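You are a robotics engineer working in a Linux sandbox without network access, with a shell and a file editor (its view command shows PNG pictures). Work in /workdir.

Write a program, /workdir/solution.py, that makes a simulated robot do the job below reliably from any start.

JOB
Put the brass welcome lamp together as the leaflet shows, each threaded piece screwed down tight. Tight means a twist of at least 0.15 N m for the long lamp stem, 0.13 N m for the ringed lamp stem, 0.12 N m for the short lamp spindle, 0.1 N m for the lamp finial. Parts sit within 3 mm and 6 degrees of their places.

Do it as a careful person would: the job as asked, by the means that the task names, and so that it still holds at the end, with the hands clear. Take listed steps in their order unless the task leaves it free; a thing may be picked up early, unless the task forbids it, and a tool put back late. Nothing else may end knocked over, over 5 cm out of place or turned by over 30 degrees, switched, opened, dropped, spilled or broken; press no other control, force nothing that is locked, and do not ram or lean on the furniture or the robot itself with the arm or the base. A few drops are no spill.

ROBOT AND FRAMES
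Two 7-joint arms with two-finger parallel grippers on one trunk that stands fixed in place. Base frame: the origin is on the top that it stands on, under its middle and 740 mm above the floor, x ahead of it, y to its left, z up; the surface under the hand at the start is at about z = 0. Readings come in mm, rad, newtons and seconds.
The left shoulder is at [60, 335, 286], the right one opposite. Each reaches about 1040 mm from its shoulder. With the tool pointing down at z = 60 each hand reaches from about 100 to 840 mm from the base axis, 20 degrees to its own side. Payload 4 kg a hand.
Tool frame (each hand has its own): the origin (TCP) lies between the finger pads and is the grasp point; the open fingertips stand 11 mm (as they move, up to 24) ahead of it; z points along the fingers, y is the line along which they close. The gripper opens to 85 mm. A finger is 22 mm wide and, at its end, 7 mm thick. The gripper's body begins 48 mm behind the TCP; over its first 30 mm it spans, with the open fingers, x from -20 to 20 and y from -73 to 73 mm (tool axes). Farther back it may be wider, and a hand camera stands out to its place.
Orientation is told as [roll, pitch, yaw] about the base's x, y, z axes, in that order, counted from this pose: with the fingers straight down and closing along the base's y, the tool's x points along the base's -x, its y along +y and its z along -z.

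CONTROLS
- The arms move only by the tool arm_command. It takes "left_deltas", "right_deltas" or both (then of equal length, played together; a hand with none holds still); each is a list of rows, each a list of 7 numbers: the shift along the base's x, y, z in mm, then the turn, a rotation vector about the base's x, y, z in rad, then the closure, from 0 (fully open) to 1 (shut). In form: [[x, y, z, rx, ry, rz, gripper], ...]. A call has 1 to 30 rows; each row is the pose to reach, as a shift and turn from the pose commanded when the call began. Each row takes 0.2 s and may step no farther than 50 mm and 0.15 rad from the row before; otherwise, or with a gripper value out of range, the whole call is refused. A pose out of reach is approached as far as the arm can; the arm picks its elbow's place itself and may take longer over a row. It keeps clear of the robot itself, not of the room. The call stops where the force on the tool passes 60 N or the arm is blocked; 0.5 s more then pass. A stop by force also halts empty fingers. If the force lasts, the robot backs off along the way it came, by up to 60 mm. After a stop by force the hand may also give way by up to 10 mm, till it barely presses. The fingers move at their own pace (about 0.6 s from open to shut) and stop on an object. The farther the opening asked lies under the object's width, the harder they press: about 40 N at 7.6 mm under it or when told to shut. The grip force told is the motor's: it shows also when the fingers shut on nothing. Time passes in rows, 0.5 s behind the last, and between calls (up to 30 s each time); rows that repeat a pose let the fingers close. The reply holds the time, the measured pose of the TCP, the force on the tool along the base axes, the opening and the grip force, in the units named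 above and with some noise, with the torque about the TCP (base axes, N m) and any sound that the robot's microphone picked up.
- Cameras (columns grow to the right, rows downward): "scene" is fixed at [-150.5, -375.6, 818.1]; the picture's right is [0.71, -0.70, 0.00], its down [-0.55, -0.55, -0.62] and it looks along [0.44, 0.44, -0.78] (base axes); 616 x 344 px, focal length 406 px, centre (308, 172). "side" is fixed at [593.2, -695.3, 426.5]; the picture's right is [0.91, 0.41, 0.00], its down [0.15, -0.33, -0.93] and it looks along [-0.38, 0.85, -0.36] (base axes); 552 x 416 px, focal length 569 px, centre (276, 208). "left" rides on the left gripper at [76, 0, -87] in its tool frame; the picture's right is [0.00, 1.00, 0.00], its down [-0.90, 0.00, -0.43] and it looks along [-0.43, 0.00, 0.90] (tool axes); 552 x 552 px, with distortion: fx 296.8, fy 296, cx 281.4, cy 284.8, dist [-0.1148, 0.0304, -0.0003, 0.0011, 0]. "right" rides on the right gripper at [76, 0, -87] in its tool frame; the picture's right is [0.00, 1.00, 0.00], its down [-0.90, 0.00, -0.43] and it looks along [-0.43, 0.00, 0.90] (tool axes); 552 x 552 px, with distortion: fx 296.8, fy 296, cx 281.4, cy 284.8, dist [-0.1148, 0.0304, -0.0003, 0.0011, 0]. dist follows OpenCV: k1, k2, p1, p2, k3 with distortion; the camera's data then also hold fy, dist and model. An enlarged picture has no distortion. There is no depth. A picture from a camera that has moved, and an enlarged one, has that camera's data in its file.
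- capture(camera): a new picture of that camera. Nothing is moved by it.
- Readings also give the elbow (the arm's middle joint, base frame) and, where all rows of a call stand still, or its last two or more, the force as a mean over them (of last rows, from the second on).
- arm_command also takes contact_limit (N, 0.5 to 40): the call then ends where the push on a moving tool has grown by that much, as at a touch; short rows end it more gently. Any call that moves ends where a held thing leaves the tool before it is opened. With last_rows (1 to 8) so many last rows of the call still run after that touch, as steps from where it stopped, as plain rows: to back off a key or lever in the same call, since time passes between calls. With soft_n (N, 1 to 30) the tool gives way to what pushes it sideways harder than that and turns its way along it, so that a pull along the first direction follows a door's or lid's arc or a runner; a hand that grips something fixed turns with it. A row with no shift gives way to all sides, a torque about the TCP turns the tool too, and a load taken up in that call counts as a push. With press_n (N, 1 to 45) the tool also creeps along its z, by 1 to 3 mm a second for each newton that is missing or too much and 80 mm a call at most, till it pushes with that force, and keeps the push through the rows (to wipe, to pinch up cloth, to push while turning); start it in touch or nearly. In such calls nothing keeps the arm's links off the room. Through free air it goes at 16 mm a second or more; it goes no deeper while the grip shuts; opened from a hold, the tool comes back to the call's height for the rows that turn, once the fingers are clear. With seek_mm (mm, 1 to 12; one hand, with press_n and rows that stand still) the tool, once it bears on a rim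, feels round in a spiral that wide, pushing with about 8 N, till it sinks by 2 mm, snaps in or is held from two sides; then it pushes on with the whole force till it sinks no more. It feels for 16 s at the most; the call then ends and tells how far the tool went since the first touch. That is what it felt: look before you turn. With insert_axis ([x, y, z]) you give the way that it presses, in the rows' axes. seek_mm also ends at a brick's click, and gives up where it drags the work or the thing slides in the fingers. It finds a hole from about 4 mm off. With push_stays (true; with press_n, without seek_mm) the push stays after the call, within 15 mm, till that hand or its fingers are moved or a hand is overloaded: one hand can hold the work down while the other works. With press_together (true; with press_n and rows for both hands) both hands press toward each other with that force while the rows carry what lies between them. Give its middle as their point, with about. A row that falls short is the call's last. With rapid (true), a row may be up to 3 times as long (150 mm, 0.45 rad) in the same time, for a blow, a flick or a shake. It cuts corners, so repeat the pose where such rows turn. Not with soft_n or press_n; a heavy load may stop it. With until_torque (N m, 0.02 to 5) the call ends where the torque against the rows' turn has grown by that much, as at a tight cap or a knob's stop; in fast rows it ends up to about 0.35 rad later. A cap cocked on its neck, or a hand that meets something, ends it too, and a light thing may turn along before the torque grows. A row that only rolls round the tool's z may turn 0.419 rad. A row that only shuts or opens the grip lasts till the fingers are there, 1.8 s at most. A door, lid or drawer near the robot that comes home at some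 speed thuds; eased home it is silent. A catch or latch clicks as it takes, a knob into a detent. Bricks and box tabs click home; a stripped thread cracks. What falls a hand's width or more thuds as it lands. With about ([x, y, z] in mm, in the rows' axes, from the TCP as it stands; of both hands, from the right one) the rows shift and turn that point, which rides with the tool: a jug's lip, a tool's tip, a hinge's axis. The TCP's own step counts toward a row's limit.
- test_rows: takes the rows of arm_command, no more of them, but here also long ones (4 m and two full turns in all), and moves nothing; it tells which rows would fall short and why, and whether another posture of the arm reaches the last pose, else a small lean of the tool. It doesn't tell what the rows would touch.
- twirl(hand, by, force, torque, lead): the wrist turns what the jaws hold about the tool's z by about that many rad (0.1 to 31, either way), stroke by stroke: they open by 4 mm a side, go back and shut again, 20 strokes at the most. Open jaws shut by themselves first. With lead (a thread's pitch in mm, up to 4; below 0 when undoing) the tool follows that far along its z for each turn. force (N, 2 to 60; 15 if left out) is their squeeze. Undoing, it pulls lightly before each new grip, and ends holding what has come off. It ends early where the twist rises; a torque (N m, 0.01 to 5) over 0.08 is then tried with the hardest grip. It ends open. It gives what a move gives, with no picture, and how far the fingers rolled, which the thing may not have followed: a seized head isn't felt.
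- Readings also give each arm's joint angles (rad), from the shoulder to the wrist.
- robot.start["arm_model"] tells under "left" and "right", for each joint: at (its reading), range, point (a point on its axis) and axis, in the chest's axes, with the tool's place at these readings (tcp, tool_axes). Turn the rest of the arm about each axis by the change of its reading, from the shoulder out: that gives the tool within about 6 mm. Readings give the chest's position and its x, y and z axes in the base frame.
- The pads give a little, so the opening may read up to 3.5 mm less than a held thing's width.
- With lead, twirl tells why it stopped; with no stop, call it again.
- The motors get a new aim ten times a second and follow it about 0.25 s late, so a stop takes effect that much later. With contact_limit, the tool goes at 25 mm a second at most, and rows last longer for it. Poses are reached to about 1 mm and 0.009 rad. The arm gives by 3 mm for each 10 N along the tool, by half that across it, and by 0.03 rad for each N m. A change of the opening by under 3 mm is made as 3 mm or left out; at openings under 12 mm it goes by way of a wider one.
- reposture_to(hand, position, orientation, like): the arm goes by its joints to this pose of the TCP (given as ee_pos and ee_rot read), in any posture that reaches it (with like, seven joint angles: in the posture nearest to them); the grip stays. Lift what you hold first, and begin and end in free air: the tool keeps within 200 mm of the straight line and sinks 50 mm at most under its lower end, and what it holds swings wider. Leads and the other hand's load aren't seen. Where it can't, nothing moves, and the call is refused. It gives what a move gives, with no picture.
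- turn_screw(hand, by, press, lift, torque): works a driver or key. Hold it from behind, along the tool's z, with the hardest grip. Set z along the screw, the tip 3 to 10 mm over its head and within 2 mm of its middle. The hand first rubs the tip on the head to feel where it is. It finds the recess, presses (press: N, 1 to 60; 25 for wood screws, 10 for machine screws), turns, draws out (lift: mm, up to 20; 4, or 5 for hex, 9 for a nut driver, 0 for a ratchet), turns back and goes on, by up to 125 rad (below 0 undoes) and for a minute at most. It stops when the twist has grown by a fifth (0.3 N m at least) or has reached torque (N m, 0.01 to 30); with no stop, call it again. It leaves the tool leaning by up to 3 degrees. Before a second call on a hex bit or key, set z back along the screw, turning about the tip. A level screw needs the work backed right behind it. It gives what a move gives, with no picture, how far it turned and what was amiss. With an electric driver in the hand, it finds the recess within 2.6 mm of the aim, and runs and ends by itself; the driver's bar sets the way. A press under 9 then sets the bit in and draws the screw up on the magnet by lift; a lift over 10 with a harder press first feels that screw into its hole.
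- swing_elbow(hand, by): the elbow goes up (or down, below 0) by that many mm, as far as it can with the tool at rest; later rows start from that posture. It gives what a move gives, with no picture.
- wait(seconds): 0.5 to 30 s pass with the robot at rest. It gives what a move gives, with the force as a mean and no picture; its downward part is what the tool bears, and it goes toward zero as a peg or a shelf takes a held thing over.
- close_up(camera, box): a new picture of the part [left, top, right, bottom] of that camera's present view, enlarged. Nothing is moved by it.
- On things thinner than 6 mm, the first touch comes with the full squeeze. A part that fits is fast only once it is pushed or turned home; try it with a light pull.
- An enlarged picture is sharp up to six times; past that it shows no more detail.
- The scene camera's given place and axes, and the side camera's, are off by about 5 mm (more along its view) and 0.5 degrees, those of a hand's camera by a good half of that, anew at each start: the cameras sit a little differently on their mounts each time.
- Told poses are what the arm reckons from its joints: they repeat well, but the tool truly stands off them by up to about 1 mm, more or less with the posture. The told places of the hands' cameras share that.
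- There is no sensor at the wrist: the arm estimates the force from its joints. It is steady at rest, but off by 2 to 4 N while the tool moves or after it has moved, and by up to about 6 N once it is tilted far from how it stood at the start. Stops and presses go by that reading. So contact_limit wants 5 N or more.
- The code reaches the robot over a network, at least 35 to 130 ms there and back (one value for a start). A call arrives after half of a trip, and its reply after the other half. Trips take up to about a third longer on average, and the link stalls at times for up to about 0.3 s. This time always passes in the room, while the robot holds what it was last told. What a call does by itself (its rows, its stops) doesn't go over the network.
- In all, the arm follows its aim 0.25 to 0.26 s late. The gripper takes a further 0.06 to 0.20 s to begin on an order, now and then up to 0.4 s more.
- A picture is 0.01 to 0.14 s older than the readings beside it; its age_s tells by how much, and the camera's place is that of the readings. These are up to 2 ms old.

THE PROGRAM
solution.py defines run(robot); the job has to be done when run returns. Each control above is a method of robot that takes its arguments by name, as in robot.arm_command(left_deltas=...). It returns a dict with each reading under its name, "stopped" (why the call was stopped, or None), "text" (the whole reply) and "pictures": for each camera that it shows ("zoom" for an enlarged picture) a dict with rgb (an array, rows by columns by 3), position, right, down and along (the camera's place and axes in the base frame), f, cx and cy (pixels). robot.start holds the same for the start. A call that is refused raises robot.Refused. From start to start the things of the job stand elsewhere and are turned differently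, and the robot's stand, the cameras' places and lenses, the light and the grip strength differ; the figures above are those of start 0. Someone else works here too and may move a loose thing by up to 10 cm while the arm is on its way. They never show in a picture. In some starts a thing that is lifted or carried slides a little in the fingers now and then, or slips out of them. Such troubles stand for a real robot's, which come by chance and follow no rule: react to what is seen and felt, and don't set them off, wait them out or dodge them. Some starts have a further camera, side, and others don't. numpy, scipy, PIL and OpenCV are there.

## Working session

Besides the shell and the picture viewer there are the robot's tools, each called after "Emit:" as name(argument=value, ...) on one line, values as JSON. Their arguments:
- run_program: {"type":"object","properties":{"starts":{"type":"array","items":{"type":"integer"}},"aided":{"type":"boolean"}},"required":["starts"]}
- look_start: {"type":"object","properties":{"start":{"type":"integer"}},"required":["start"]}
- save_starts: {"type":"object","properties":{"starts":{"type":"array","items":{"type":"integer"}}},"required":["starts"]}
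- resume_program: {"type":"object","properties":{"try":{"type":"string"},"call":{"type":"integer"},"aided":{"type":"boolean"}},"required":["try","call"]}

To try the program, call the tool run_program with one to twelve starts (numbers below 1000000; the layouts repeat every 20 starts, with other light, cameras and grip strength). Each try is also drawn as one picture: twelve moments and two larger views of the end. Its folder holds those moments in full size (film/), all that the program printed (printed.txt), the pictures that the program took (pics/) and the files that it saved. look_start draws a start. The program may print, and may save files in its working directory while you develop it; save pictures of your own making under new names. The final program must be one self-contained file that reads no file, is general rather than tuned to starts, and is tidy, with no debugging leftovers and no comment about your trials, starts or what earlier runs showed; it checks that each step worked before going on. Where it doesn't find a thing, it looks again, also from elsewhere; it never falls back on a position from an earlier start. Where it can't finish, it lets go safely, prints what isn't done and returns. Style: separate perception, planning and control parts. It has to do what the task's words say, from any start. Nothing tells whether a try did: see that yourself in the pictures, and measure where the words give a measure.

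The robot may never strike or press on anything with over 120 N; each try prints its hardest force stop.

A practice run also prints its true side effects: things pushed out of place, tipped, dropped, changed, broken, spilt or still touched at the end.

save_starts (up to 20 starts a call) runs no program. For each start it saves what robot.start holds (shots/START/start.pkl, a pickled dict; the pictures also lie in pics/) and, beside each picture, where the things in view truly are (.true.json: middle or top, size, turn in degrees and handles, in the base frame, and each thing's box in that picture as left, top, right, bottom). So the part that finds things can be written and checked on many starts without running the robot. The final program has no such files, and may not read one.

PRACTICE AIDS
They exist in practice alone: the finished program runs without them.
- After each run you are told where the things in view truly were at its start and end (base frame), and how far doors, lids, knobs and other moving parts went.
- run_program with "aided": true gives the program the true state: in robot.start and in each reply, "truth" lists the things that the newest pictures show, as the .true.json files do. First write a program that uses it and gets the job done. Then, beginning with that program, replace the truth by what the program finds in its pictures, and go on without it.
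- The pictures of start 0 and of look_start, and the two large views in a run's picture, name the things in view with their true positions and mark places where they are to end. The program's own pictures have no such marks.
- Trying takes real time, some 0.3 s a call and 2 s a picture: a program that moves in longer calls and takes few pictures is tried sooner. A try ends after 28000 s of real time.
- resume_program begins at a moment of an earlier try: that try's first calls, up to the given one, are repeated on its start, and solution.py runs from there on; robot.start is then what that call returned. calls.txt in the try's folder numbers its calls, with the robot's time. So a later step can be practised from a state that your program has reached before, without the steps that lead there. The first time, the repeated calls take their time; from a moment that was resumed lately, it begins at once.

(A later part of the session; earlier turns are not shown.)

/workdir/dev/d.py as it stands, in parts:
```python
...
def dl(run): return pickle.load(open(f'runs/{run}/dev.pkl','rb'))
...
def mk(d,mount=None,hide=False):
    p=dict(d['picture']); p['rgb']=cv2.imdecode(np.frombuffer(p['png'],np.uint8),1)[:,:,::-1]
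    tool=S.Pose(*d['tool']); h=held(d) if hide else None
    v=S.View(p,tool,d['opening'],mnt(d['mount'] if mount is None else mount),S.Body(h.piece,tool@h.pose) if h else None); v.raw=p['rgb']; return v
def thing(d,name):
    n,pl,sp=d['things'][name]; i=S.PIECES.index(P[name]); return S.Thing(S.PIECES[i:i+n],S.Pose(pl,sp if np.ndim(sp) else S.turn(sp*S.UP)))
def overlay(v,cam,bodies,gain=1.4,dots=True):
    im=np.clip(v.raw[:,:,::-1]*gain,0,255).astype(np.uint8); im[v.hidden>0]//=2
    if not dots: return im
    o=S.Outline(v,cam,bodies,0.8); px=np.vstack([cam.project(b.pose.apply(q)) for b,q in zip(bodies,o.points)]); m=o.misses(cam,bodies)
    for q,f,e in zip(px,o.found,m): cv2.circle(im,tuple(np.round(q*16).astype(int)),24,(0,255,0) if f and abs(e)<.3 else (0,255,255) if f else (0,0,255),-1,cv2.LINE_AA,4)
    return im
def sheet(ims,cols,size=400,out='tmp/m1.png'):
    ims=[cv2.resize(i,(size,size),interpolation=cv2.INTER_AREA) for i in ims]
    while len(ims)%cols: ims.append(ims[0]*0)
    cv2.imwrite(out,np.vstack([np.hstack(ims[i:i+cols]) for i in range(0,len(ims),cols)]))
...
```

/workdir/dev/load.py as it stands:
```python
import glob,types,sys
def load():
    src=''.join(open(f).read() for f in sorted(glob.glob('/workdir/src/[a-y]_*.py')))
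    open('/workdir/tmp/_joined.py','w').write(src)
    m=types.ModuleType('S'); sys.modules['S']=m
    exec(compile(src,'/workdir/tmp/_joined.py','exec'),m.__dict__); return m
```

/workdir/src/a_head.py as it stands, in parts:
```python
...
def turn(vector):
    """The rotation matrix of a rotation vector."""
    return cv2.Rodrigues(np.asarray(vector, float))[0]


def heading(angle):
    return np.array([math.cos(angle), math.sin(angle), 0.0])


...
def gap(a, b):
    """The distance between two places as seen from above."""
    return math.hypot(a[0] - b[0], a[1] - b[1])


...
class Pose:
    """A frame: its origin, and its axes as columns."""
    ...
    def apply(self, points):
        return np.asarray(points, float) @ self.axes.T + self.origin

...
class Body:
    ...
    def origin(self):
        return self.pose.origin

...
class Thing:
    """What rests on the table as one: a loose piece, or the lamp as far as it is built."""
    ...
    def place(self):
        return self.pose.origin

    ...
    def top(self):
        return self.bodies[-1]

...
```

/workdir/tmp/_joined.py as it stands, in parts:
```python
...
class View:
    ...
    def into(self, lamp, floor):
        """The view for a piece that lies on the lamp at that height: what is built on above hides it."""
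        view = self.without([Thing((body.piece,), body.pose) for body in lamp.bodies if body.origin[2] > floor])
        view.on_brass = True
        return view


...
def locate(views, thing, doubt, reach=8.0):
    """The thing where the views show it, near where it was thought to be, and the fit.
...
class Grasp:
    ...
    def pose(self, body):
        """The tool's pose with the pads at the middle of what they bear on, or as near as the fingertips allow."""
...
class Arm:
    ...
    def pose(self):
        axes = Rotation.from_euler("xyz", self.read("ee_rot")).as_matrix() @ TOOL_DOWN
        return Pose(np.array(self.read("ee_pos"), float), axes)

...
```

```bash
cd /workdir && cat src/h_job.py
```

```text
# --------------------------------------------------------------------------------------------------
# Control: the job
# --------------------------------------------------------------------------------------------------

ATTEMPTS = 10               # for each step
SEAT_SLACK = (2.0, 0.07)    # how far a piece may stand above its seat, and lean
TWIST_MARGINS = (0.15, 0.11, 0.08)      # N m over what counts as tight; the lesser ones where the fingers slip
STROKE = 3.1                # of the wrist in screwing; a longer one would swing the elbow out
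STROKES = 20                # more than any thread takes
LIGHT_SQUEEZE, FIRM_SQUEEZE = 15.0, 40.0
GRASP_ROOMS = (8.0, 0.0, -4.0)          # for the hand round a piece, from ample to the least


class Job(Bench):
    """The handling of the pieces, and the steps that put the lamp together."""

    def __init__(self, robot):
        super().__init__(robot)
        self.finished = [FOOT]

    # ---- loose pieces

    def check_hold(self, arm):
        """Measures anew how the piece sits in the hand. Tells whether it is seen there."""
        held, fit = find_hold(arm.look_closely([arm.load], 10.0, past_load=False), arm.held)
        if fit.good:
            arm.held = held
        return fit.good

    def pick_up(self, piece, grasps):
        """Takes a piece with the first of the grasps that the arm can get to, and tells it (or None)."""
        if not grasps:
            return None
        arm = self.ready_arm(grasps[0].side)
        arm.set_opening(FULL_OPENING)
        body = self.things[piece].top
        for grasp in grasps[:8]:
            if self.travel(arm, [grasp.viewpoint(body)]) is not None and arm.can_follow([arm.aim, grasp.pose(body)]):
                break
        else:
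            return None
        self.spot(arm, piece)
        body = self.things[piece].top
        arm.set_opening(grasp.opening(body))
        arm.move(grasp.viewpoint(body))
        try:
            if arm.feel_to(grasp.pose(body), 8.0):
                raise self.lose(piece, "or something near it is in the fingers' way")
            self.spot(arm, piece, 3.0)
            arm.settle(grasp.pose(self.things[piece].top), 0.45)
            if not arm.grip(self.things[piece].top):
                raise self.lose(piece, "was not gripped")
        except Trouble:
            arm.set_opening(grasp.opening(body))
            arm.move(grasp.viewpoint(body))
            raise
        del self.things[piece]
        return grasp

    def put_down(self, arm, places, pose_over=carrying_pose):
        """Sets the held piece on the table, at the first of the places that the arm can get to."""
        piece = arm.held.piece
        index = self.travel(arm, (pose_over(arm.side, arm.held, place + 50 * UP, roll) for place, roll in places))
        if index is None:
            raise Trouble(f"there is nowhere to put the {piece.name}")
        place, roll = places[index]
        if self.check_hold(arm):
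            arm.move(pose_over(arm.side, arm.held, place + 15 * UP, roll))
        resting = (pose_over(arm.side, arm.held, place, roll) @ arm.held.pose).origin[2]
        arm.lower_load(resting - 15, resting + 2, 8.0)
        thing = Thing((piece,), arm.load.pose)
        self.found(thing.standing(thing.place) if thing.pose.lean < 1.0 else thing)
        arm.let_go()

    def free_hand(self):
        """Leaves the working hand open and empty."""
        arm = self.active
        if arm and arm.held:
            self.search()
            room, piece, near, tilt = self.room(), arm.held.piece, arm.load.origin, tilt_of(arm.held)
            if min(TILTS) - 0.05 < tilt < max(TILTS) + 0.05:
                self.put_down(arm, [place for suits in (self.handy_places(piece, 15.0), lambda _: True)
                                    for place in standing_places(room, arm.side, piece, tilt, near, suits)])
            else:
                self.put_down(arm, lying_places(room, arm.side, arm.held, near), laying_pose)
        elif arm and arm.closure:
            arm.release()

    # ---- bringing the pieces within reach

    def builders(self):
        """The sides whose hands can put the lamp together where it stands, the handier one first."""
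        bare = self.room_among()
        ease = {side: building_room(bare, side, self.lamp.place) for side in SIDES}
        return sorted((side for side in SIDES if ease[side] >= 0), reverse=True,
                      key=lambda side: (self.arms[side].calibrated, self.arms[side] is self.active, ease[side]))

    def handy_places(self, piece, least):
        """A test of whether a hand has that much room for the piece at a place, when its turn has come."""
        if piece is FOOT:
            bare = self.room_among()
            return lambda place: max(building_room(bare, side, place) for side in SIDES) >= least
        turn_of = PIECES.index(piece)
        later = [thing for thing in self.known if PIECES.index(thing.pieces[0]) > turn_of]
        room, sides = self.room_among(*later, Thing(PIECES[:turn_of], self.lamp.pose)), self.builders()
        return lambda place: (gap(place, self.lamp.place) > DISH.radius + piece.radius + least and any(
            ranked_grasps(room, side, Body(piece, Pose(place)), least=least) for side in sides))

    def relocate(self, piece, suits):
        """Stands a piece at the nearest free place that suits. Tells whether a hand could."""
        room, thing = self.room(piece), self.things[piece]
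        sides = sorted(SIDES, key=lambda side: not self.arms[side].calibrated)
        tilts = sorted(TILTS, key=lambda tilt: abs(tilt - 0.7 * thing.pose.lean))
        for least, tilt, side, lying in product(GRASP_ROOMS, tilts, sides, thing.readings()):
            grasps = ranked_grasps(room, side, lying.top, [(0, tilt, 0)], least)
            places = grasps and standing_places(room, side, piece, tilt, thing.place, suits)
            if places:
                self.things[piece] = lying
                if self.pick_up(piece, grasps):
                    self.put_down(self.active, places)
                    return True
        return False

    def rescue(self, piece):
        """Draws a fallen piece out to where there is room to stand it up. Tells whether a hand could."""
        room, body = self.room(piece, FOOT), self.things[piece].top
        for least, side in product(GRASP_ROOMS[1:], SIDES):
            grasp = self.pick_up(piece, rescuing_grasps(room, self.lamp, side, body, least))
            if grasp:
                self.active.move(grasp.viewpoint(self.active.load))
                self.free_hand()
                return True
        return False

    def make_room(self):
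        """Stands up the pieces that have fallen, and moves those that are out of reach or too near the lamp."""
        if not self.builders() and len(self.lamp.pieces) == 1:
            self.relocate(FOOT, self.handy_places(FOOT, 15.0))
        if not self.builders():
            raise Trouble("neither hand can work where the lamp stands")
        for piece in PIECES[len(self.lamp.pieces):]:
            thing = self.things.get(piece)
            if piece in self.missing or (thing.upright and self.handy_places(piece, 6.0)(thing.place)):
                continue
            handy = self.handy_places(piece, 15.0)
            if not self.relocate(piece, handy) and self.rescue(piece) and not self.things[piece].upright:
                self.relocate(piece, handy)

    def fetch(self, piece):
        """Takes the piece up with a hand that can put it on the lamp."""
        thing = self.things[piece]
        if not thing.upright:
            raise self.lose(piece, "cannot be stood up")
        for side in self.builders():
            if self.pick_up(piece, ranked_grasps(self.room(piece), side, thing.top)):
                return self.active
        handy = self.handy_places(piece, 15.0)
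        self.relocate(piece, lambda place: gap(place, thing.place) > 60 and handy(place))
        raise Trouble(f"the {piece.name} was out of reach")

    # ---- work on the lamp

    def stack(self, body):
        """Notes that the piece is on the lamp. Only the bowl's spouts tell a turn about its axis."""
        pose = Pose(self.lamp.place, body.pose.axes if body.piece is BOWL else self.lamp.pose.axes)
        self.things[FOOT] = Thing(self.lamp.pieces + (body.piece,), pose).standing(pose.origin)
        self.things.pop(body.piece, None)
        self.missing.discard(body.piece)

    def unstack(self):
        self.things[FOOT] = Thing(self.lamp.pieces[:-1], self.lamp.pose)

    def take_aim(self, arm, attempt):
        """Stops beside the lamp's stud to measure where it stands and how the piece sits in the hand."""
        place, height = self.lamp.place, self.lamp.height + 30 + arm.held.origin[2]
        rolls = sorted(ROLLS, key=lambda roll: abs(roll - math.pi - 0.8 * attempt * (-1) ** attempt))
        aside = math.copysign(95, tool_pose(arm.side, place, rolls[0]).axes[:, 1] @ (place - arm.aim.origin))
        offsets = [(45, aside, height), (45, -aside, height), (76, 0, height), (35, 0, height)]
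        room, points = self.room(), hand_points(arm.opening, arm.held)
        stations = (pose for some in (rolls[:5], rolls[5:])
                    for pose in viewpoints(room, arm.side, place, offsets, some, points))
        if self.travel(arm, stations) is None:
            raise Trouble("the lamp is out of reach")
        self.spot(arm, FOOT)
        if not self.check_hold(arm) or arm.held.pose.lean > 0.04 or arm.held.waist[2] > PAD_MIDDLE + 9:
            raise Trouble(f"the {arm.held.piece.name} has shifted in the hand")

    def put_on(self, arm):
        """Lowers the held piece onto the lamp's stud, as far as it goes without turning."""
        piece, tip = arm.held.piece, self.lamp.height
        seat = seat_height(piece)
        highest = tip - 1.5 if piece.lead else seat + 1.5
        for attempt in range(3):
            self.take_aim(arm, attempt)
            roll = roll_and_lean(arm.side, Pose(self.lamp.place, arm.aim.axes))[0]
            arm.move(carrying_pose(arm.side, arm.held, at_height(self.lamp.place, tip + 14), roll))
            arm.settle(carrying_pose(arm.side, arm.held, at_height(self.lamp.place, tip + 2.5), roll))
            borne = arm.lower_load(seat - 6, highest, 10.0)
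            print("DEV depth", piece.name, np.round(arm.load.origin - at_height(self.lamp.place, seat), 2), arm.read("contact_force"), borne)
            if borne and seat - 2 < arm.load.origin[2] < highest:
                return self.stack(arm.load)
            arm.move(arm.aim.shifted((tip + 30 - arm.load.origin[2]) * UP))
        raise Trouble(f"the {piece.name} does not go onto the stud")

    def stroke(self, arm, angle, margin, squeeze):
        """Turns the lamp's top piece by one stroke. Tells how far the fingers rolled and why they stopped.

        An open hand is first centred on the piece and wound back, such that the elbow swings inward.
        """
        piece = self.lamp.pieces[-1]
        if arm.held:
            angle /= 2
        else:
            roll = math.pi + 0.75 * SIDES[arm.side] + angle / 2
            wound = tool_pose(arm.side, at_height(self.lamp.place, arm.aim.origin[2]), roll)
            arm.follow(sweep(arm.side, arm.aim, wound, arm.roll))
        rolled, stopped = arm.twirl(angle, piece.lead, piece.twist + margin, squeeze)
        print("DEV twirl", rolled, stopped or None, np.round(arm.pose.origin - self.lamp.top.origin, 1), np.round(roll_and_lean(arm.side, arm.pose)[1], 3), round(arm.roll, 2), arm.joints[[2, 4]], arm.opening)
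        return rolled, stopped

    def tighten(self, arm):
        """Screws the top piece down. Tells whether it then bears the torque anew without turning on.

        A light squeeze spares the thread while the piece runs; a firm one keeps the pads from creeping on it.
        """
        margins, stops = TWIST_MARGINS, 0
        for _ in range(STROKES):
            rolled, stopped = self.stroke(arm, STROKE, margins[0], FIRM_SQUEEZE if stops else LIGHT_SQUEEZE)
            stops = stops + 1 if stopped else 0
            if "torque asked" in stopped and (rolled < 0.1 or stops > 3):
                return True
            if "slip" in stopped:
                margins = margins[1:] or margins
            elif stopped and "twist" not in stopped:
                break
        return False

    def inspect(self, arm):
        """Looks at the lamp from the side. Tells how far its top piece stands above its seat, and leans."""
        piece, height = self.lamp.pieces[-1], max(self.lamp.height + 42, 105)
        arm.rise(height)
        arm.set_opening(FULL_OPENING)
        stations = list(viewpoints(self.room(), arm.side, self.lamp.place, [(-95, 0, height), (-60, 0, height)],
                                   sorted(ROLLS, key=lambda roll: abs(roll - arm.roll)), hand_points(FULL_OPENING)))
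        views = []
        while len(views) < 3 and self.travel(arm, stations) is not None:
            views.append(arm.look_closely(self.lamp.bodies))
            lamp, rise, lean, fit = find_seating(views[-1], self.lamp)
            print("DEV seat", np.round([*(lamp.place - self.lamp.place)[:2], rise, lean], 3), round(fit.support, 2), round(fit.agreement, 2), fit.points)
            if fit.good:
                self.found(lamp)
                return rise, lean
            stations = [pose for pose in stations if np.linalg.norm(turn_between(pose, arm.aim)) > 0.9]
        if not views or min(brass_share(view, Thing(self.lamp.pieces[:-1], self.lamp.pose)) for view in views) < 0.85:
            raise self.lose(FOOT, "is not where it was")
        self.unstack()
        self.things[piece] = Thing((piece,), self.lamp.pose)
        raise self.lose(piece, "is not on the lamp")

    def seated(self, arm):
        rise, lean = self.inspect(arm)
        return rise <= SEAT_SLACK[0] and lean <= SEAT_SLACK[1]

    def reach_for_top(self):
        """Brings an open hand round the lamp's top piece. Tells the arm and the piece's body."""
        if not self.builders():
            raise Trouble("neither hand can work where the lamp stands")
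        arm = self.ready_arm(self.builders()[0])
        rise, _ = self.inspect(arm)
        top = Body(self.lamp.top.piece, self.lamp.top.pose.shifted(rise * UP))
        grasp = Grasp(arm.side, tool_pose(arm.side, top.origin).axes, FINGER_PLAY)
        arm.set_opening(grasp.opening(top))
        if self.travel(arm, [grasp.viewpoint(top)]) is None or arm.feel_to(grasp.pose(top), 8.0):
            raise Trouble(f"the {top.piece.name} cannot be reached on the lamp")
        return arm, top

    def take_off(self):
        """Takes the top piece off the lamp again."""
        arm, top = self.reach_for_top()
        in_hand = arm.pose.inverse() @ top.pose
        for _ in range(STROKES if top.piece.lead else 0):
            if self.stroke(arm, -STROKE, 0.4, FIRM_SQUEEZE)[1]:
                break
        if not arm.grip(Body(top.piece, arm.pose @ in_hand)):
            raise Trouble(f"the {top.piece.name} was not gripped")
        self.unstack()
        if arm.feel_to(arm.aim.shifted(45 * UP), 8.0):
            self.stack(arm.load)
            arm.let_go()
            raise Trouble(f"the {top.piece.name} does not come off the lamp")

    # ---- the course of the job

    def add(self, piece):
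        """One step of the leaflet, from whatever state an earlier attempt has left."""
        self.free_hand()
        self.search()
        for key in self.missing & {FOOT, piece}:
            raise Trouble(f"the {key.name} is not found")
        if piece in self.lamp.pieces:
            arm, _ = self.reach_for_top()
        else:
            self.make_room()
            arm = self.fetch(piece)
            self.put_on(arm)
        tight = not piece.lead or self.tighten(arm)
        arm.release()
        if not tight:
            raise Trouble(f"the {piece.name} is not tight yet")
        if not self.seated(arm) and not self.seated(arm):
            self.take_off()
            raise Trouble(f"the {piece.name} did not come to sit on its seat")
        self.finished.append(piece)

    def note_fall(self, body):
        """A piece has fallen from where the body is. It may be on the stud, or have hit the things near it."""
        self.things[body.piece] = Thing((body.piece,), body.pose).standing()
        self.missing |= {key for key, thing in self.things.items() if gap(thing.place, body.origin) < 150}
        if PIECES.index(body.piece) == len(self.lamp.pieces) and gap(body.origin, self.lamp.place) < 12:
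            self.stack(body)

    def withdraw(self):
        self.free_hand()
        self.park()

    def persist(self, step, *arguments):
        """Tries a step until it works, each time from the state that is left. Tells whether it did."""
        for _ in range(ATTEMPTS):
            try:
                step(*arguments)
                return True
            except Exception as trouble:        # a refused call, too, must leave the way open to let go safely
                print(f"Setback: {trouble}")
                if isinstance(trouble, Drop):
                    self.note_fall(trouble.load)
        return False

    def build(self):
        """Does as much of the job as it can, and tells the pieces that are not done."""
        if self.persist(self.get_ready) and self.persist(self.search, True):
            for piece in PIECES[1:]:
                if not self.persist(self.add, piece):
                    break
        self.persist(self.withdraw)
        return [piece for piece in PIECES if piece not in self.finished]


def run(robot):
    undone = Job(robot).build()
    print("Not done: " + ", ".join(piece.name for piece in undone) if undone else "The lamp is put together.")
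```

```bash
cd /workdir && cat tmp/p.py && cat dev/hooks.py && cat dev/drops2.py && cat dev/sub.py && cat dev/build.py && cat dev/d.py
```

```text
import sys; sys.path.insert(0,'dev')
from d import *
for run,name in eval(sys.argv[1]):
    D=dl(run); V=D['views']
    c=[(i,d) for i,d in enumerate(V) if 'study_vessel' in d['tag'] and 'calib' not in d['tag']][:6]
    lamp=thing(c[0][1],'lamp foot'); vessel=[b for b in lamp.bodies if b.piece in (S.DISH,S.BOWL)][-1]
    views=[mk(d).into(lamp,vessel.origin[2]) for i,d in c]; t0=time.time()
    print(run,len(list(S.perches(lamp,vessel,name))),round(time.time()-t0,1)); t=S.find_perched(views,lamp,vessel,[name]); print(t is not None,round(time.time()-t0,1))
# ---- development hooks (not part of the final program)
import pickle, traceback
np.set_printoptions(suppress=True, linewidth=250)
DEV = {"views": [], "tag": "", "truth": {}, "clock": 0}
_vinit = View.__init__
def _vkeep(self, picture, tool, opening, mount, held=None):
    _vinit(self, picture, tool, opening, mount, held)
    p = {k: v for k, v in picture.items() if k != "rgb"}
    p["png"] = cv2.imencode(".png", picture["rgb"][:, :, ::-1])[1].tobytes()
    job = DEV.get("job")
    DEV["views"].append(dict(picture=p, tool=(tool.origin, tool.axes), opening=opening, mount=(mount.origin, mount.axes), tag=DEV["tag"],
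        side=job.active.side if job and job.active else None,
        held=(job.active.held.piece.name, job.active.held.origin, job.active.held.pose.axes) if job and job.active and job.active.held else None,
        things={k.name: (len(t.pieces), t.place, t.pose.axes) for k, t in job.things.items()} if job else None,
        missing=[k.name for k in job.missing] if job else None))
View.__init__ = _vkeep
class _Robot:
    def __init__(s, r): s.r = r; s.start = r.start; s.Refused = r.Refused
    def __getattr__(s, n):
        def call(**kw):
            if "before" in DEV: kw = DEV["before"](s.r, n, kw) or kw
            try: rep = getattr(s.r, n)(**kw)
            except s.r.Refused as e:
                print(f"   [{DEV['clock']:.0f}] {n} REFUSED {e}"); raise
            for side, sg in SIDES.items():
                if f"{side}_elbow" in rep: DEV[side] = max(DEV.get(side, 0), round(sg * rep[f"{side}_elbow"][1]))
            DEV["clock"] = rep.get("clock", DEV["clock"])
            for t in rep.get("truth") or []: DEV["truth"][t["name"]] = t
            ex = [l for l in rep["text"].split("\n") if any(w in l for w in ("heard", "leant", "out of reach", "fall short", "left the", "slid")) or (l.startswith("stopped") and "twist" not in l and "contact_limit" not in kw)]
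            if ex: print(f"   [{DEV['clock']:.0f}] {n}: {' | '.join(ex)[:200]}")
            return rep
        return call
def _r(x, n=1): return np.round(np.array(x, float), n).tolist()
def _wrap(name, after=None):
    f = getattr(Job, name)
    def g(self, *a, **k):
        old = DEV["tag"]; DEV["tag"] = old + "/" + name
        try: out = f(self, *a, **k)
        except Exception as e:
            if name in ("add", "search") and not isinstance(e, Trouble): print("BUG", traceback.format_exc()[-900:])
            raise
        finally: DEV["tag"] = old
        text = after(self, out, *a, **k) if after else ""
        if text and not (name == "spot" and "calibrate" in old): print(f"[{DEV['clock']:.0f} v{len(DEV['views'])}] {name} {text}")
        return out
    setattr(Job, name, g)
def _err(key, thing):
    t = DEV["truth"].get(key.name)
    return _r(thing.place[:2] - t["centre"][:2]) if t else ""
_wrap("look_around", lambda s, o, arm: f"strays {[_r(p[:2], 0) for p in o[1]]}" if o[1] and len(s.missing) < 3 else "")
_wrap("calibrate", lambda s, o, side: f"{side} {_r(s.arms[side].mount.origin - (76, 0, -87), 2)}")
_wrap("spot", lambda s, o, arm, key, *a: f"{key.name} {_r(s.things[key].place[:2], 2)} {_err(key, s.things[key])} {DEV['fit']}")
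_wrap("pick_up", lambda s, o, piece, g: o and f"{s.active.side} {piece.name} roll {s.active.roll:.2f} tilt {round(tilt_of(s.active.held), 1) + 0} held {_r(s.active.held.origin, 2)} w {s.active.opening} F {s.active.read('grasp_force')}")
_wrap("put_down", lambda s, o, *a: "done")
_wrap("study", lambda s, o, place: f"{_r(place, 0)} -> missing {[k.name for k in s.missing]}")
for _n in ("put_on", "take_aim", "tighten", "inspect", "check_hold", "search", "reach_for_top"): _wrap(_n)
_wrap("swing", lambda s, o, arm, goal, room: f"{o} {arm.side} lean {goal.lean:.2f} q {_r(arm.joints, 2)}")
_wrap("take_off", lambda s, o: "done")
_wrap("add", lambda s, o, piece: f"{piece.name} DONE")
_loc = locate
def locate(*a, **k):
    t, f = _loc(*a, **k); DEV["fit"] = f"z {f.values[2]:.2f} sup {f.support:.2f}/{f.agreement:.2f}"; return t, f
_jinit = Job.__init__
def _jkeep(self, robot): _jinit(self, robot); DEV["job"] = self
Job.__init__ = _jkeep
_run = run
def run(robot):
    try: _run(_Robot(robot))
    except Exception: traceback.print_exc(file=__import__("sys").stdout)
    finally:
        job = DEV.get("job")
        pickle.dump(dict(views=DEV["views"], heights=job.heights), open("dev.pkl", "wb"))
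        print("." + " " * 2600 + ".\nEND", DEV["clock"], [p.name for p in job.finished][-1], "elbows", DEV.get("left"), DEV.get("right"))
# ---- development: drops pieces close to the lamp, from a stage that depends on the start
import random
_aim = Job.take_aim
DEV["dropped"] = set()
def _faim(self, arm, attempt):
    _aim(self, arm, attempt)
    piece = arm.held.piece
    rng = DEV.setdefault("rng", random.Random(int(self.lamp.place[0] * 1000) + SEED))
    first = DEV.setdefault("first", rng.choice(FIRST))
    if piece in DEV["dropped"] or PIECES.index(piece) < first or piece is BOWL: return
    DEV["dropped"].add(piece)
    out = at_height(arm.load.origin - self.lamp.place, 0); r = rng.uniform(*RADII)
    arm.move(arm.aim.shifted(out * (r / np.linalg.norm(out) - 1) - rng.uniform(0, 16) * UP))
    rows = [[0, 0, 0, 0, 0, 0, 1 - (piece.grip_width + 8) / 85]] * 4
    arm._note(arm.robot.arm_command(**{f"{arm.side}_deltas": rows}))
    load, arm.held = arm.load, None
    arm.closure = rows[0][6]
    print("FORCED DROP", piece.name, "lamp gap", round(r))
    DEV["fell"] = piece
    raise Drop(load)
Job.take_aim = _faim
def _told(s, o, *a):
    piece = DEV.pop("fell", None)
    if piece:
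        t = DEV["truth"].get(piece.name, {})
        mine = s.things.get(piece)
        return f"FELL {piece.name} truth {t.get('centre')} {t.get('size')} mine " + ("MISSING" if piece in s.missing else "ON LAMP" if mine is None else f"{_r(mine.top.pose.apply(piece.height / 2 * UP))} axis {_r(mine.pose.axes[:, 2], 2)} r {gap(mine.top.waist, s.lamp.place):.0f}")
_wrap("search", _told)
_wrap("rescue", lambda s, o, p: f"{p.name} {o}")
_wrap("study_vessel", lambda s, o, v: f"{v.piece.name} -> missing {[k.name for k in s.missing]}")
for _n in ("fetch", "relocate"): _wrap(_n)
_add = Job.add
def _fadd(self, piece):
    try: _add(self, piece)
    except Trouble as t:
        DEV["nf"] = DEV.get("nf", 0) + ("is not found" in str(t))
        if DEV["nf"] >= NF: raise SystemExit
        raise
Job.add = _fadd
_run2 = run
def run(robot):
    try: _run2(robot)
    except SystemExit: pass
ATTEMPTS, SEED, NF, FIRST, RADII = 6, 0, 1, (2, 3, 4, 6, 7, 8), (15, 60)
def sub(f,a,b):
    s=open(f).read(); assert s.count(a)==1,(f,a,s.count(a)); open(f,'w').write(s.replace(a,b))
def between(f,a,b,new):
    s=open(f).read(); i=s.index(a); j=s.index(b,i+1) if b else len(s); open(f,'w').write(s[:i]+new+s[j:])
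import glob,sys,re
src=''.join(open(f).read() for f in sorted(glob.glob('/workdir/src/[a-y]_*.py')))
if len(sys.argv)==1: src=re.sub(r'(?m)^ *print\("DEV .*\n','',src); assert 'DEV' not in src
for f in sys.argv[1:]: src+='\n\n'+open(f).read()
open('/workdir/solution.py','w').write(src); compile(src,'solution.py','exec'); print(src.count('\n'),'lines')
import sys; sys.path.insert(0,'dev')
from load import load; S=load()
import pickle,numpy as np,cv2,time
np.set_printoptions(suppress=True,linewidth=200)
P={p.name:p for p in S.PIECES}
def dl(run): return pickle.load(open(f'runs/{run}/dev.pkl','rb'))
def held(d): return S.Body(P[d['held'][0]],S.Pose(d['held'][1],d['held'][2])) if d['held'] else None
a_=np.arcsin(.4298); RIG=S.Pose(np.array([76,0,-87.]),np.array([[0,1,0],[-np.cos(a_),0,-np.sin(a_)],[-np.sin(a_),0,np.cos(a_)]]).T)
def mnt(m): return S.Pose(*m) if isinstance(m,tuple) else m if isinstance(m,S.Pose) else RIG@S.nudge(m)
def vec(m):
    p=RIG.inverse()@mnt(m); return np.array([*p.origin,*cv2.Rodrigues(p.axes)[0].ravel()])
def mk(d,mount=None,hide=False):
    p=dict(d['picture']); p['rgb']=cv2.imdecode(np.frombuffer(p['png'],np.uint8),1)[:,:,::-1]
    tool=S.Pose(*d['tool']); h=held(d) if hide else None
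    v=S.View(p,tool,d['opening'],mnt(d['mount'] if mount is None else mount),S.Body(h.piece,tool@h.pose) if h else None); v.raw=p['rgb']; return v
def thing(d,name):
    n,pl,sp=d['things'][name]; i=S.PIECES.index(P[name]); return S.Thing(S.PIECES[i:i+n],S.Pose(pl,sp if np.ndim(sp) else S.turn(sp*S.UP)))
def overlay(v,cam,bodies,gain=1.4,dots=True):
    im=np.clip(v.raw[:,:,::-1]*gain,0,255).astype(np.uint8); im[v.hidden>0]//=2
    if not dots: return im
    o=S.Outline(v,cam,bodies,0.8); px=np.vstack([cam.project(b.pose.apply(q)) for b,q in zip(bodies,o.points)]); m=o.misses(cam,bodies)
    for q,f,e in zip(px,o.found,m): cv2.circle(im,tuple(np.round(q*16).astype(int)),24,(0,255,0) if f and abs(e)<.3 else (0,255,255) if f else (0,0,255),-1,cv2.LINE_AA,4)
    return im
def sheet(ims,cols,size=400,out='tmp/m1.png'):
    ims=[cv2.resize(i,(size,size),interpolation=cv2.INTER_AREA) for i in ims]
    while len(ims)%cols: ims.append(ims[0]*0)
    cv2.imwrite(out,np.vstack([np.hstack(ims[i:i+cols]) for i in range(0,len(ims),cols)]))
import types
def offjob(run,i=-1):
    D=dl(run); d=D['views'][i]; j=S.Job.__new__(S.Job)
    j.arms={s:types.SimpleNamespace(calibrated=True,held=None,side=s) for s in S.SIDES}; j.active=None; j.heights=D['heights']; j.parking={s:S.parking_poses(s)[-1] for s in S.SIDES}; j.parking={s:S.outermost_parking(j.room_among(),s) for s in S.SIDES}
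    j.things={P[n]:thing(d,n) for n in d['things']}; j.missing={P[n] for n in d['missing']}
    return j,D
def mapim(j,size=3):
    h=np.clip(j.heights/280*255,0,255).astype(np.uint8); im=cv2.cvtColor(cv2.resize(h,None,fx=size,fy=size,interpolation=0),cv2.COLOR_GRAY2BGR)
    for t in j.things.values():
        for b in t.bodies:
            for r in b.rings(): cv2.polylines(im,[np.round(((r[:,:2]-S.MAP_CORNER)/S.CELL*size)[:,::-1]).astype(np.int32)],True,(0,200,255),1)
    return im[::-1,::-1]
```

```bash
cd /workdir && ls runs | tr '\n' ' ' | tail -c 600; echo; ls runs/027_start9 | head; nproc; free -g | head -2; df -h . | tail -1
```

```text
start37 020_start38 020_start39 020_start43 020_start49 021_start49 022_start33 022_start37 022_start40 022_start41 022_start42 022_start44 022_start45 022_start46 022_start48 022_start54 022_start56 022_start59 023_start20 023_start21 023_start22 023_start23 023_start25 023_start26 023_start28 023_start29 023_start34 023_start45 024_start60 024_start61 024_start62 024_start63 024_start64 024_start65 024_start66 024_start67 024_start68 024_start69 024_start70 024_start71 025_start63 025_start67 026_start63 027_start0 027_start1 027_start2 027_start4 027_start5 027_start6 027_start8 027_start9 
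calls.txt
dev.pkl
film
film.png
pics
printed.txt
solution.py
2
               total        used        free      shared  buff/cache   available
Mem:               3           0           3           0           0           3
/dev/vda        252G   12G   70G  15% /
```

```bash
cd /workdir && cat > tmp/pv.py <<'E'
import sys; sys.path.insert(0,'dev')
from d import *
ims=[]
for run in sys.argv[1:]:
    D=dl(run); V=D['views']
    c=[(i,d) for i,d in enumerate(V) if 'study_vessel' in d['tag'] and 'calib' not in d['tag']][:6]
    print(run,[i for i,d in c])
    for i,d in c: ims.append(overlay(mk(d),None,None,dots=False))
sheet(ims,6,300)
E
python3 tmp/pv.py 027_start1 027_start2 027_start9; for s in 0 1 2 4 5 6 8 9; do echo "== $s"; grep -E "FORCED|FELL" runs/027_start$s/printed.txt | cut -c1-220; done
```

```text
027_start1 [146, 147, 148, 149, 150, 151]
027_start2 [159, 160, 161, 162, 163, 164]
027_start9 [161, 162, 163, 164, 165, 166]
== 0
FORCED DROP long lamp stem lamp gap 37
== 1
FORCED DROP ringed lamp stem lamp gap 47
[678 v152] search FELL ringed lamp stem truth [263.0, 213.0, 78.0] [28.0, 28.0, 80.0] mine MISSING
== 2
FORCED DROP lamp finial lamp gap 35
[1324 v171] search FELL lamp finial truth [284.0, -50.0, 188.0] [24.0, 24.0, 47.0] mine MISSING
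== 4
FORCED DROP long lamp stem lamp gap 27
== 5
FORCED DROP small lamp collar lamp gap 50
[907 v77] search FELL small lamp collar truth [388.0, 528.0, 6.0] [36.0, 36.0, 11.0] mine [389.2, 527.6, 5.5] axis [0.0, 0.0, 1.0] r 354
FORCED DROP lamp finial lamp gap 17
[1004 v94] search FELL lamp finial truth [102.0, -83.0, 12.0] [24.0, 24.0, 47.0] mine [102.8, -83.1, 11.2] axis [0.95, -0.3, 0.05] r 351
== 6
FORCED DROP wide lamp collar lamp gap 17
[306 v52] search FELL wide lamp collar truth [254.0, -99.0, 6.0] [50.0, 50.0, 12.0] mine [253.4, -99.7, 6.0] axis [0.0, 0.0, 1.0] r 81
FORCED DROP ringed lamp stem lamp gap 53
[508 v95] search FELL ringed lamp stem truth [272.0, 12.0, 83.0] [28.0, 28.0, 80.0] mine [278.6, 21.3, 40.0] axis [0.0, 0.0, 1.0] r 49
== 8
FORCED DROP long lamp stem lamp gap 46
[707 v212] search FELL long lamp stem truth [179.0, -79.0, 79.0] [32.0, 32.0, 80.0] mine [169.3, -81.3, 40.0] axis [0.0, 0.0, 1.0] r 46
== 9
FORCED DROP wide lamp collar lamp gap 58
[379 v53] search FELL wide lamp collar truth [232.0, 33.0, 6.0] [50.0, 50.0, 12.0] mine [232.7, 31.7, 6.0] axis [0.0, 0.0, 1.0] r 96
FORCED DROP ringed lamp stem lamp gap 39
[766 v167] search FELL ringed lamp stem truth [333.0, 89.0, 78.0] [28.0, 28.0, 80.0] mine MISSING
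```

View /workdir/tmp/m1.png

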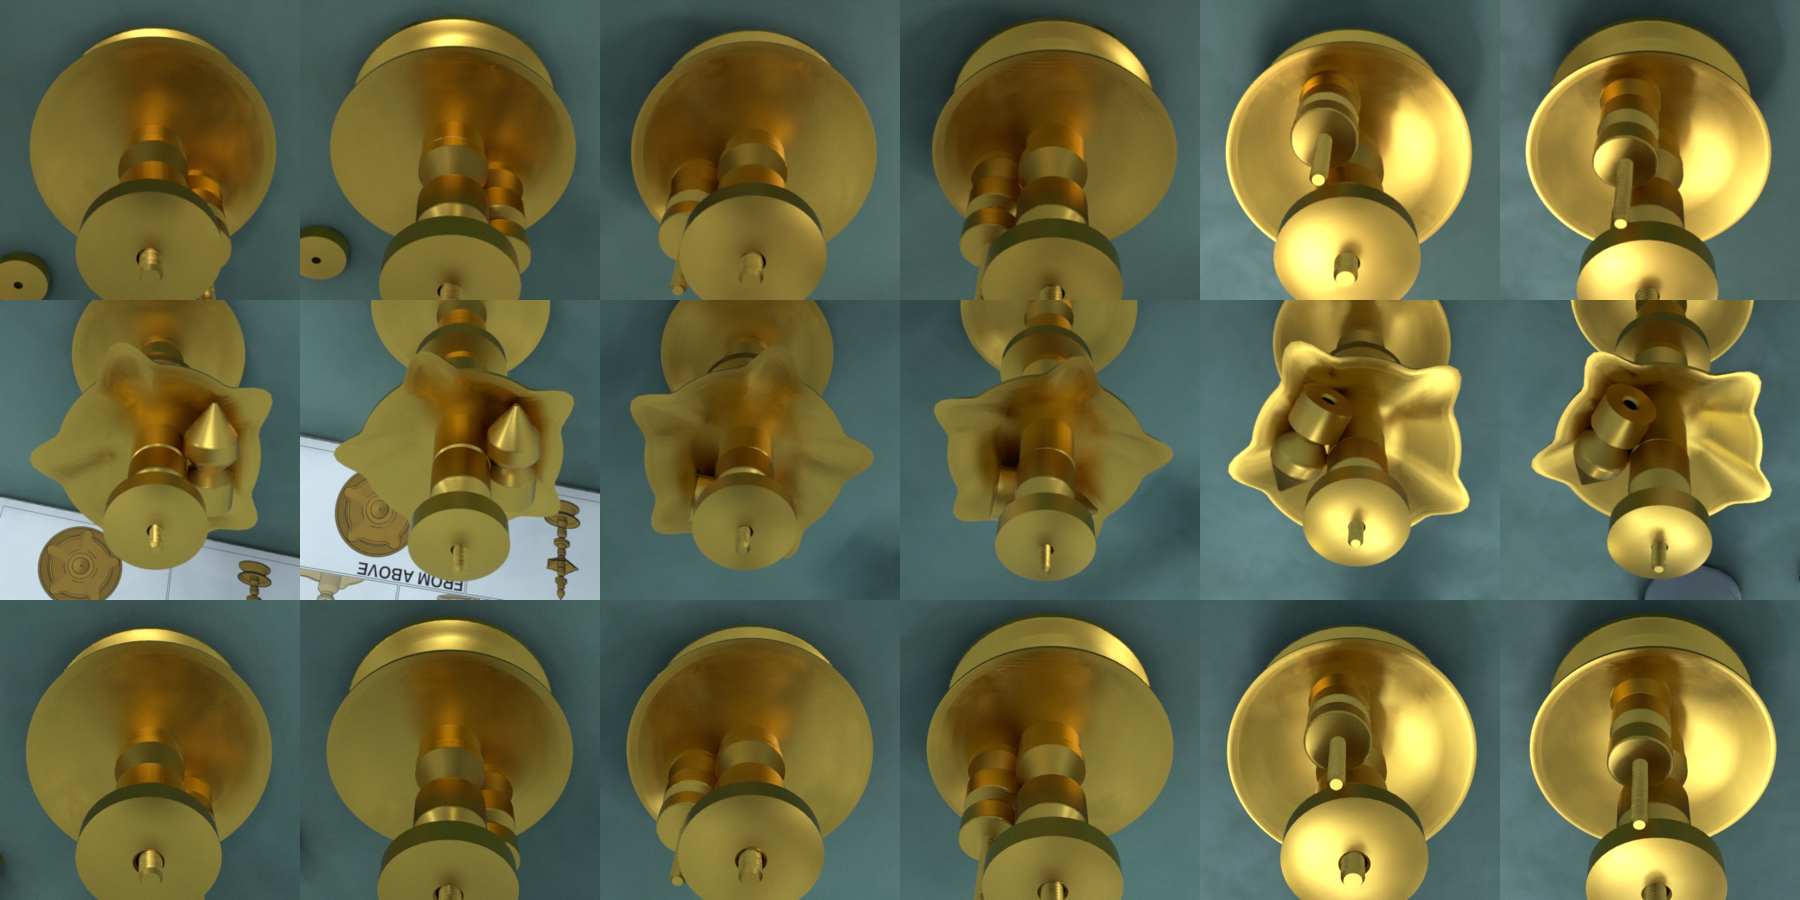

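```bash
cd /workdir && cat > tmp/p2.py <<'E'
import sys; sys.path.insert(0,'dev')
from d import *
ims=[]
for run,piece,mid,axes in [('027_start1',S.RINGED_STEM,(263,213,78),[np.eye(3)]),('027_start9',S.RINGED_STEM,(333,89,78),[np.eye(3)]),('027_start2',S.FINIAL,(284,-50,188),[S.turn(t*S.heading(a)) for a in np.arange(0,6.28,.26) for t in (1.3,1.57)])]:
    D=dl(run); V=D['views']
    c=[(i,d) for i,d in enumerate(V) if 'study_vessel' in d['tag'] and 'calib' not in d['tag']][:6]
    lamp=thing(c[0][1],'lamp foot'); vessel=[b for b in lamp.bodies if b.piece in (S.DISH,S.BOWL)][-1]
    raw=[mk(d) for i,d in c]
    views=[v.into(lamp,vessel.origin[2]) for v in raw]
    res=[]
    for ax in axes:
        g=S.Thing((piece,),S.Pose(np.array(mid,float)-ax[:,2]*piece.height/2,ax))
        t,f=S.locate(views,g,(3.0,0.15),4.0); res.append((f.support,f.points,t))
    s,p,t=max(res,key=lambda e:e[0])
    print(run,'lamp',lamp.place.round(1),'r',round(S.gap(lamp.place,mid),1),round(s,2),p,t.top.pose.apply(piece.height/2*S.UP).round(1),t.pose.axes[:,2].round(2))
    for v,r in zip(views,raw): v.raw=r.raw; ims.append(overlay(v,v.camera,t.bodies))
sheet(ims,6,300)
E
python3 tmp/p2.py
```

```text
027_start1 lamp [260.  182.3   0. ] r 30.8 0.92 355 [262.8 212.5  77.7] [-0.  0.  1.]
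027_start9 lamp [322.1  62.7   0. ] r 28.5 0.88 305 [333.4  89.2  77.6] [-0.01  0.    1.  ]
027_start2 lamp [295.8 -69.9   0. ] r 23.2 0.91 468 [284.7 -50.3 187.4] [-0.96 -0.27  0.01]
```

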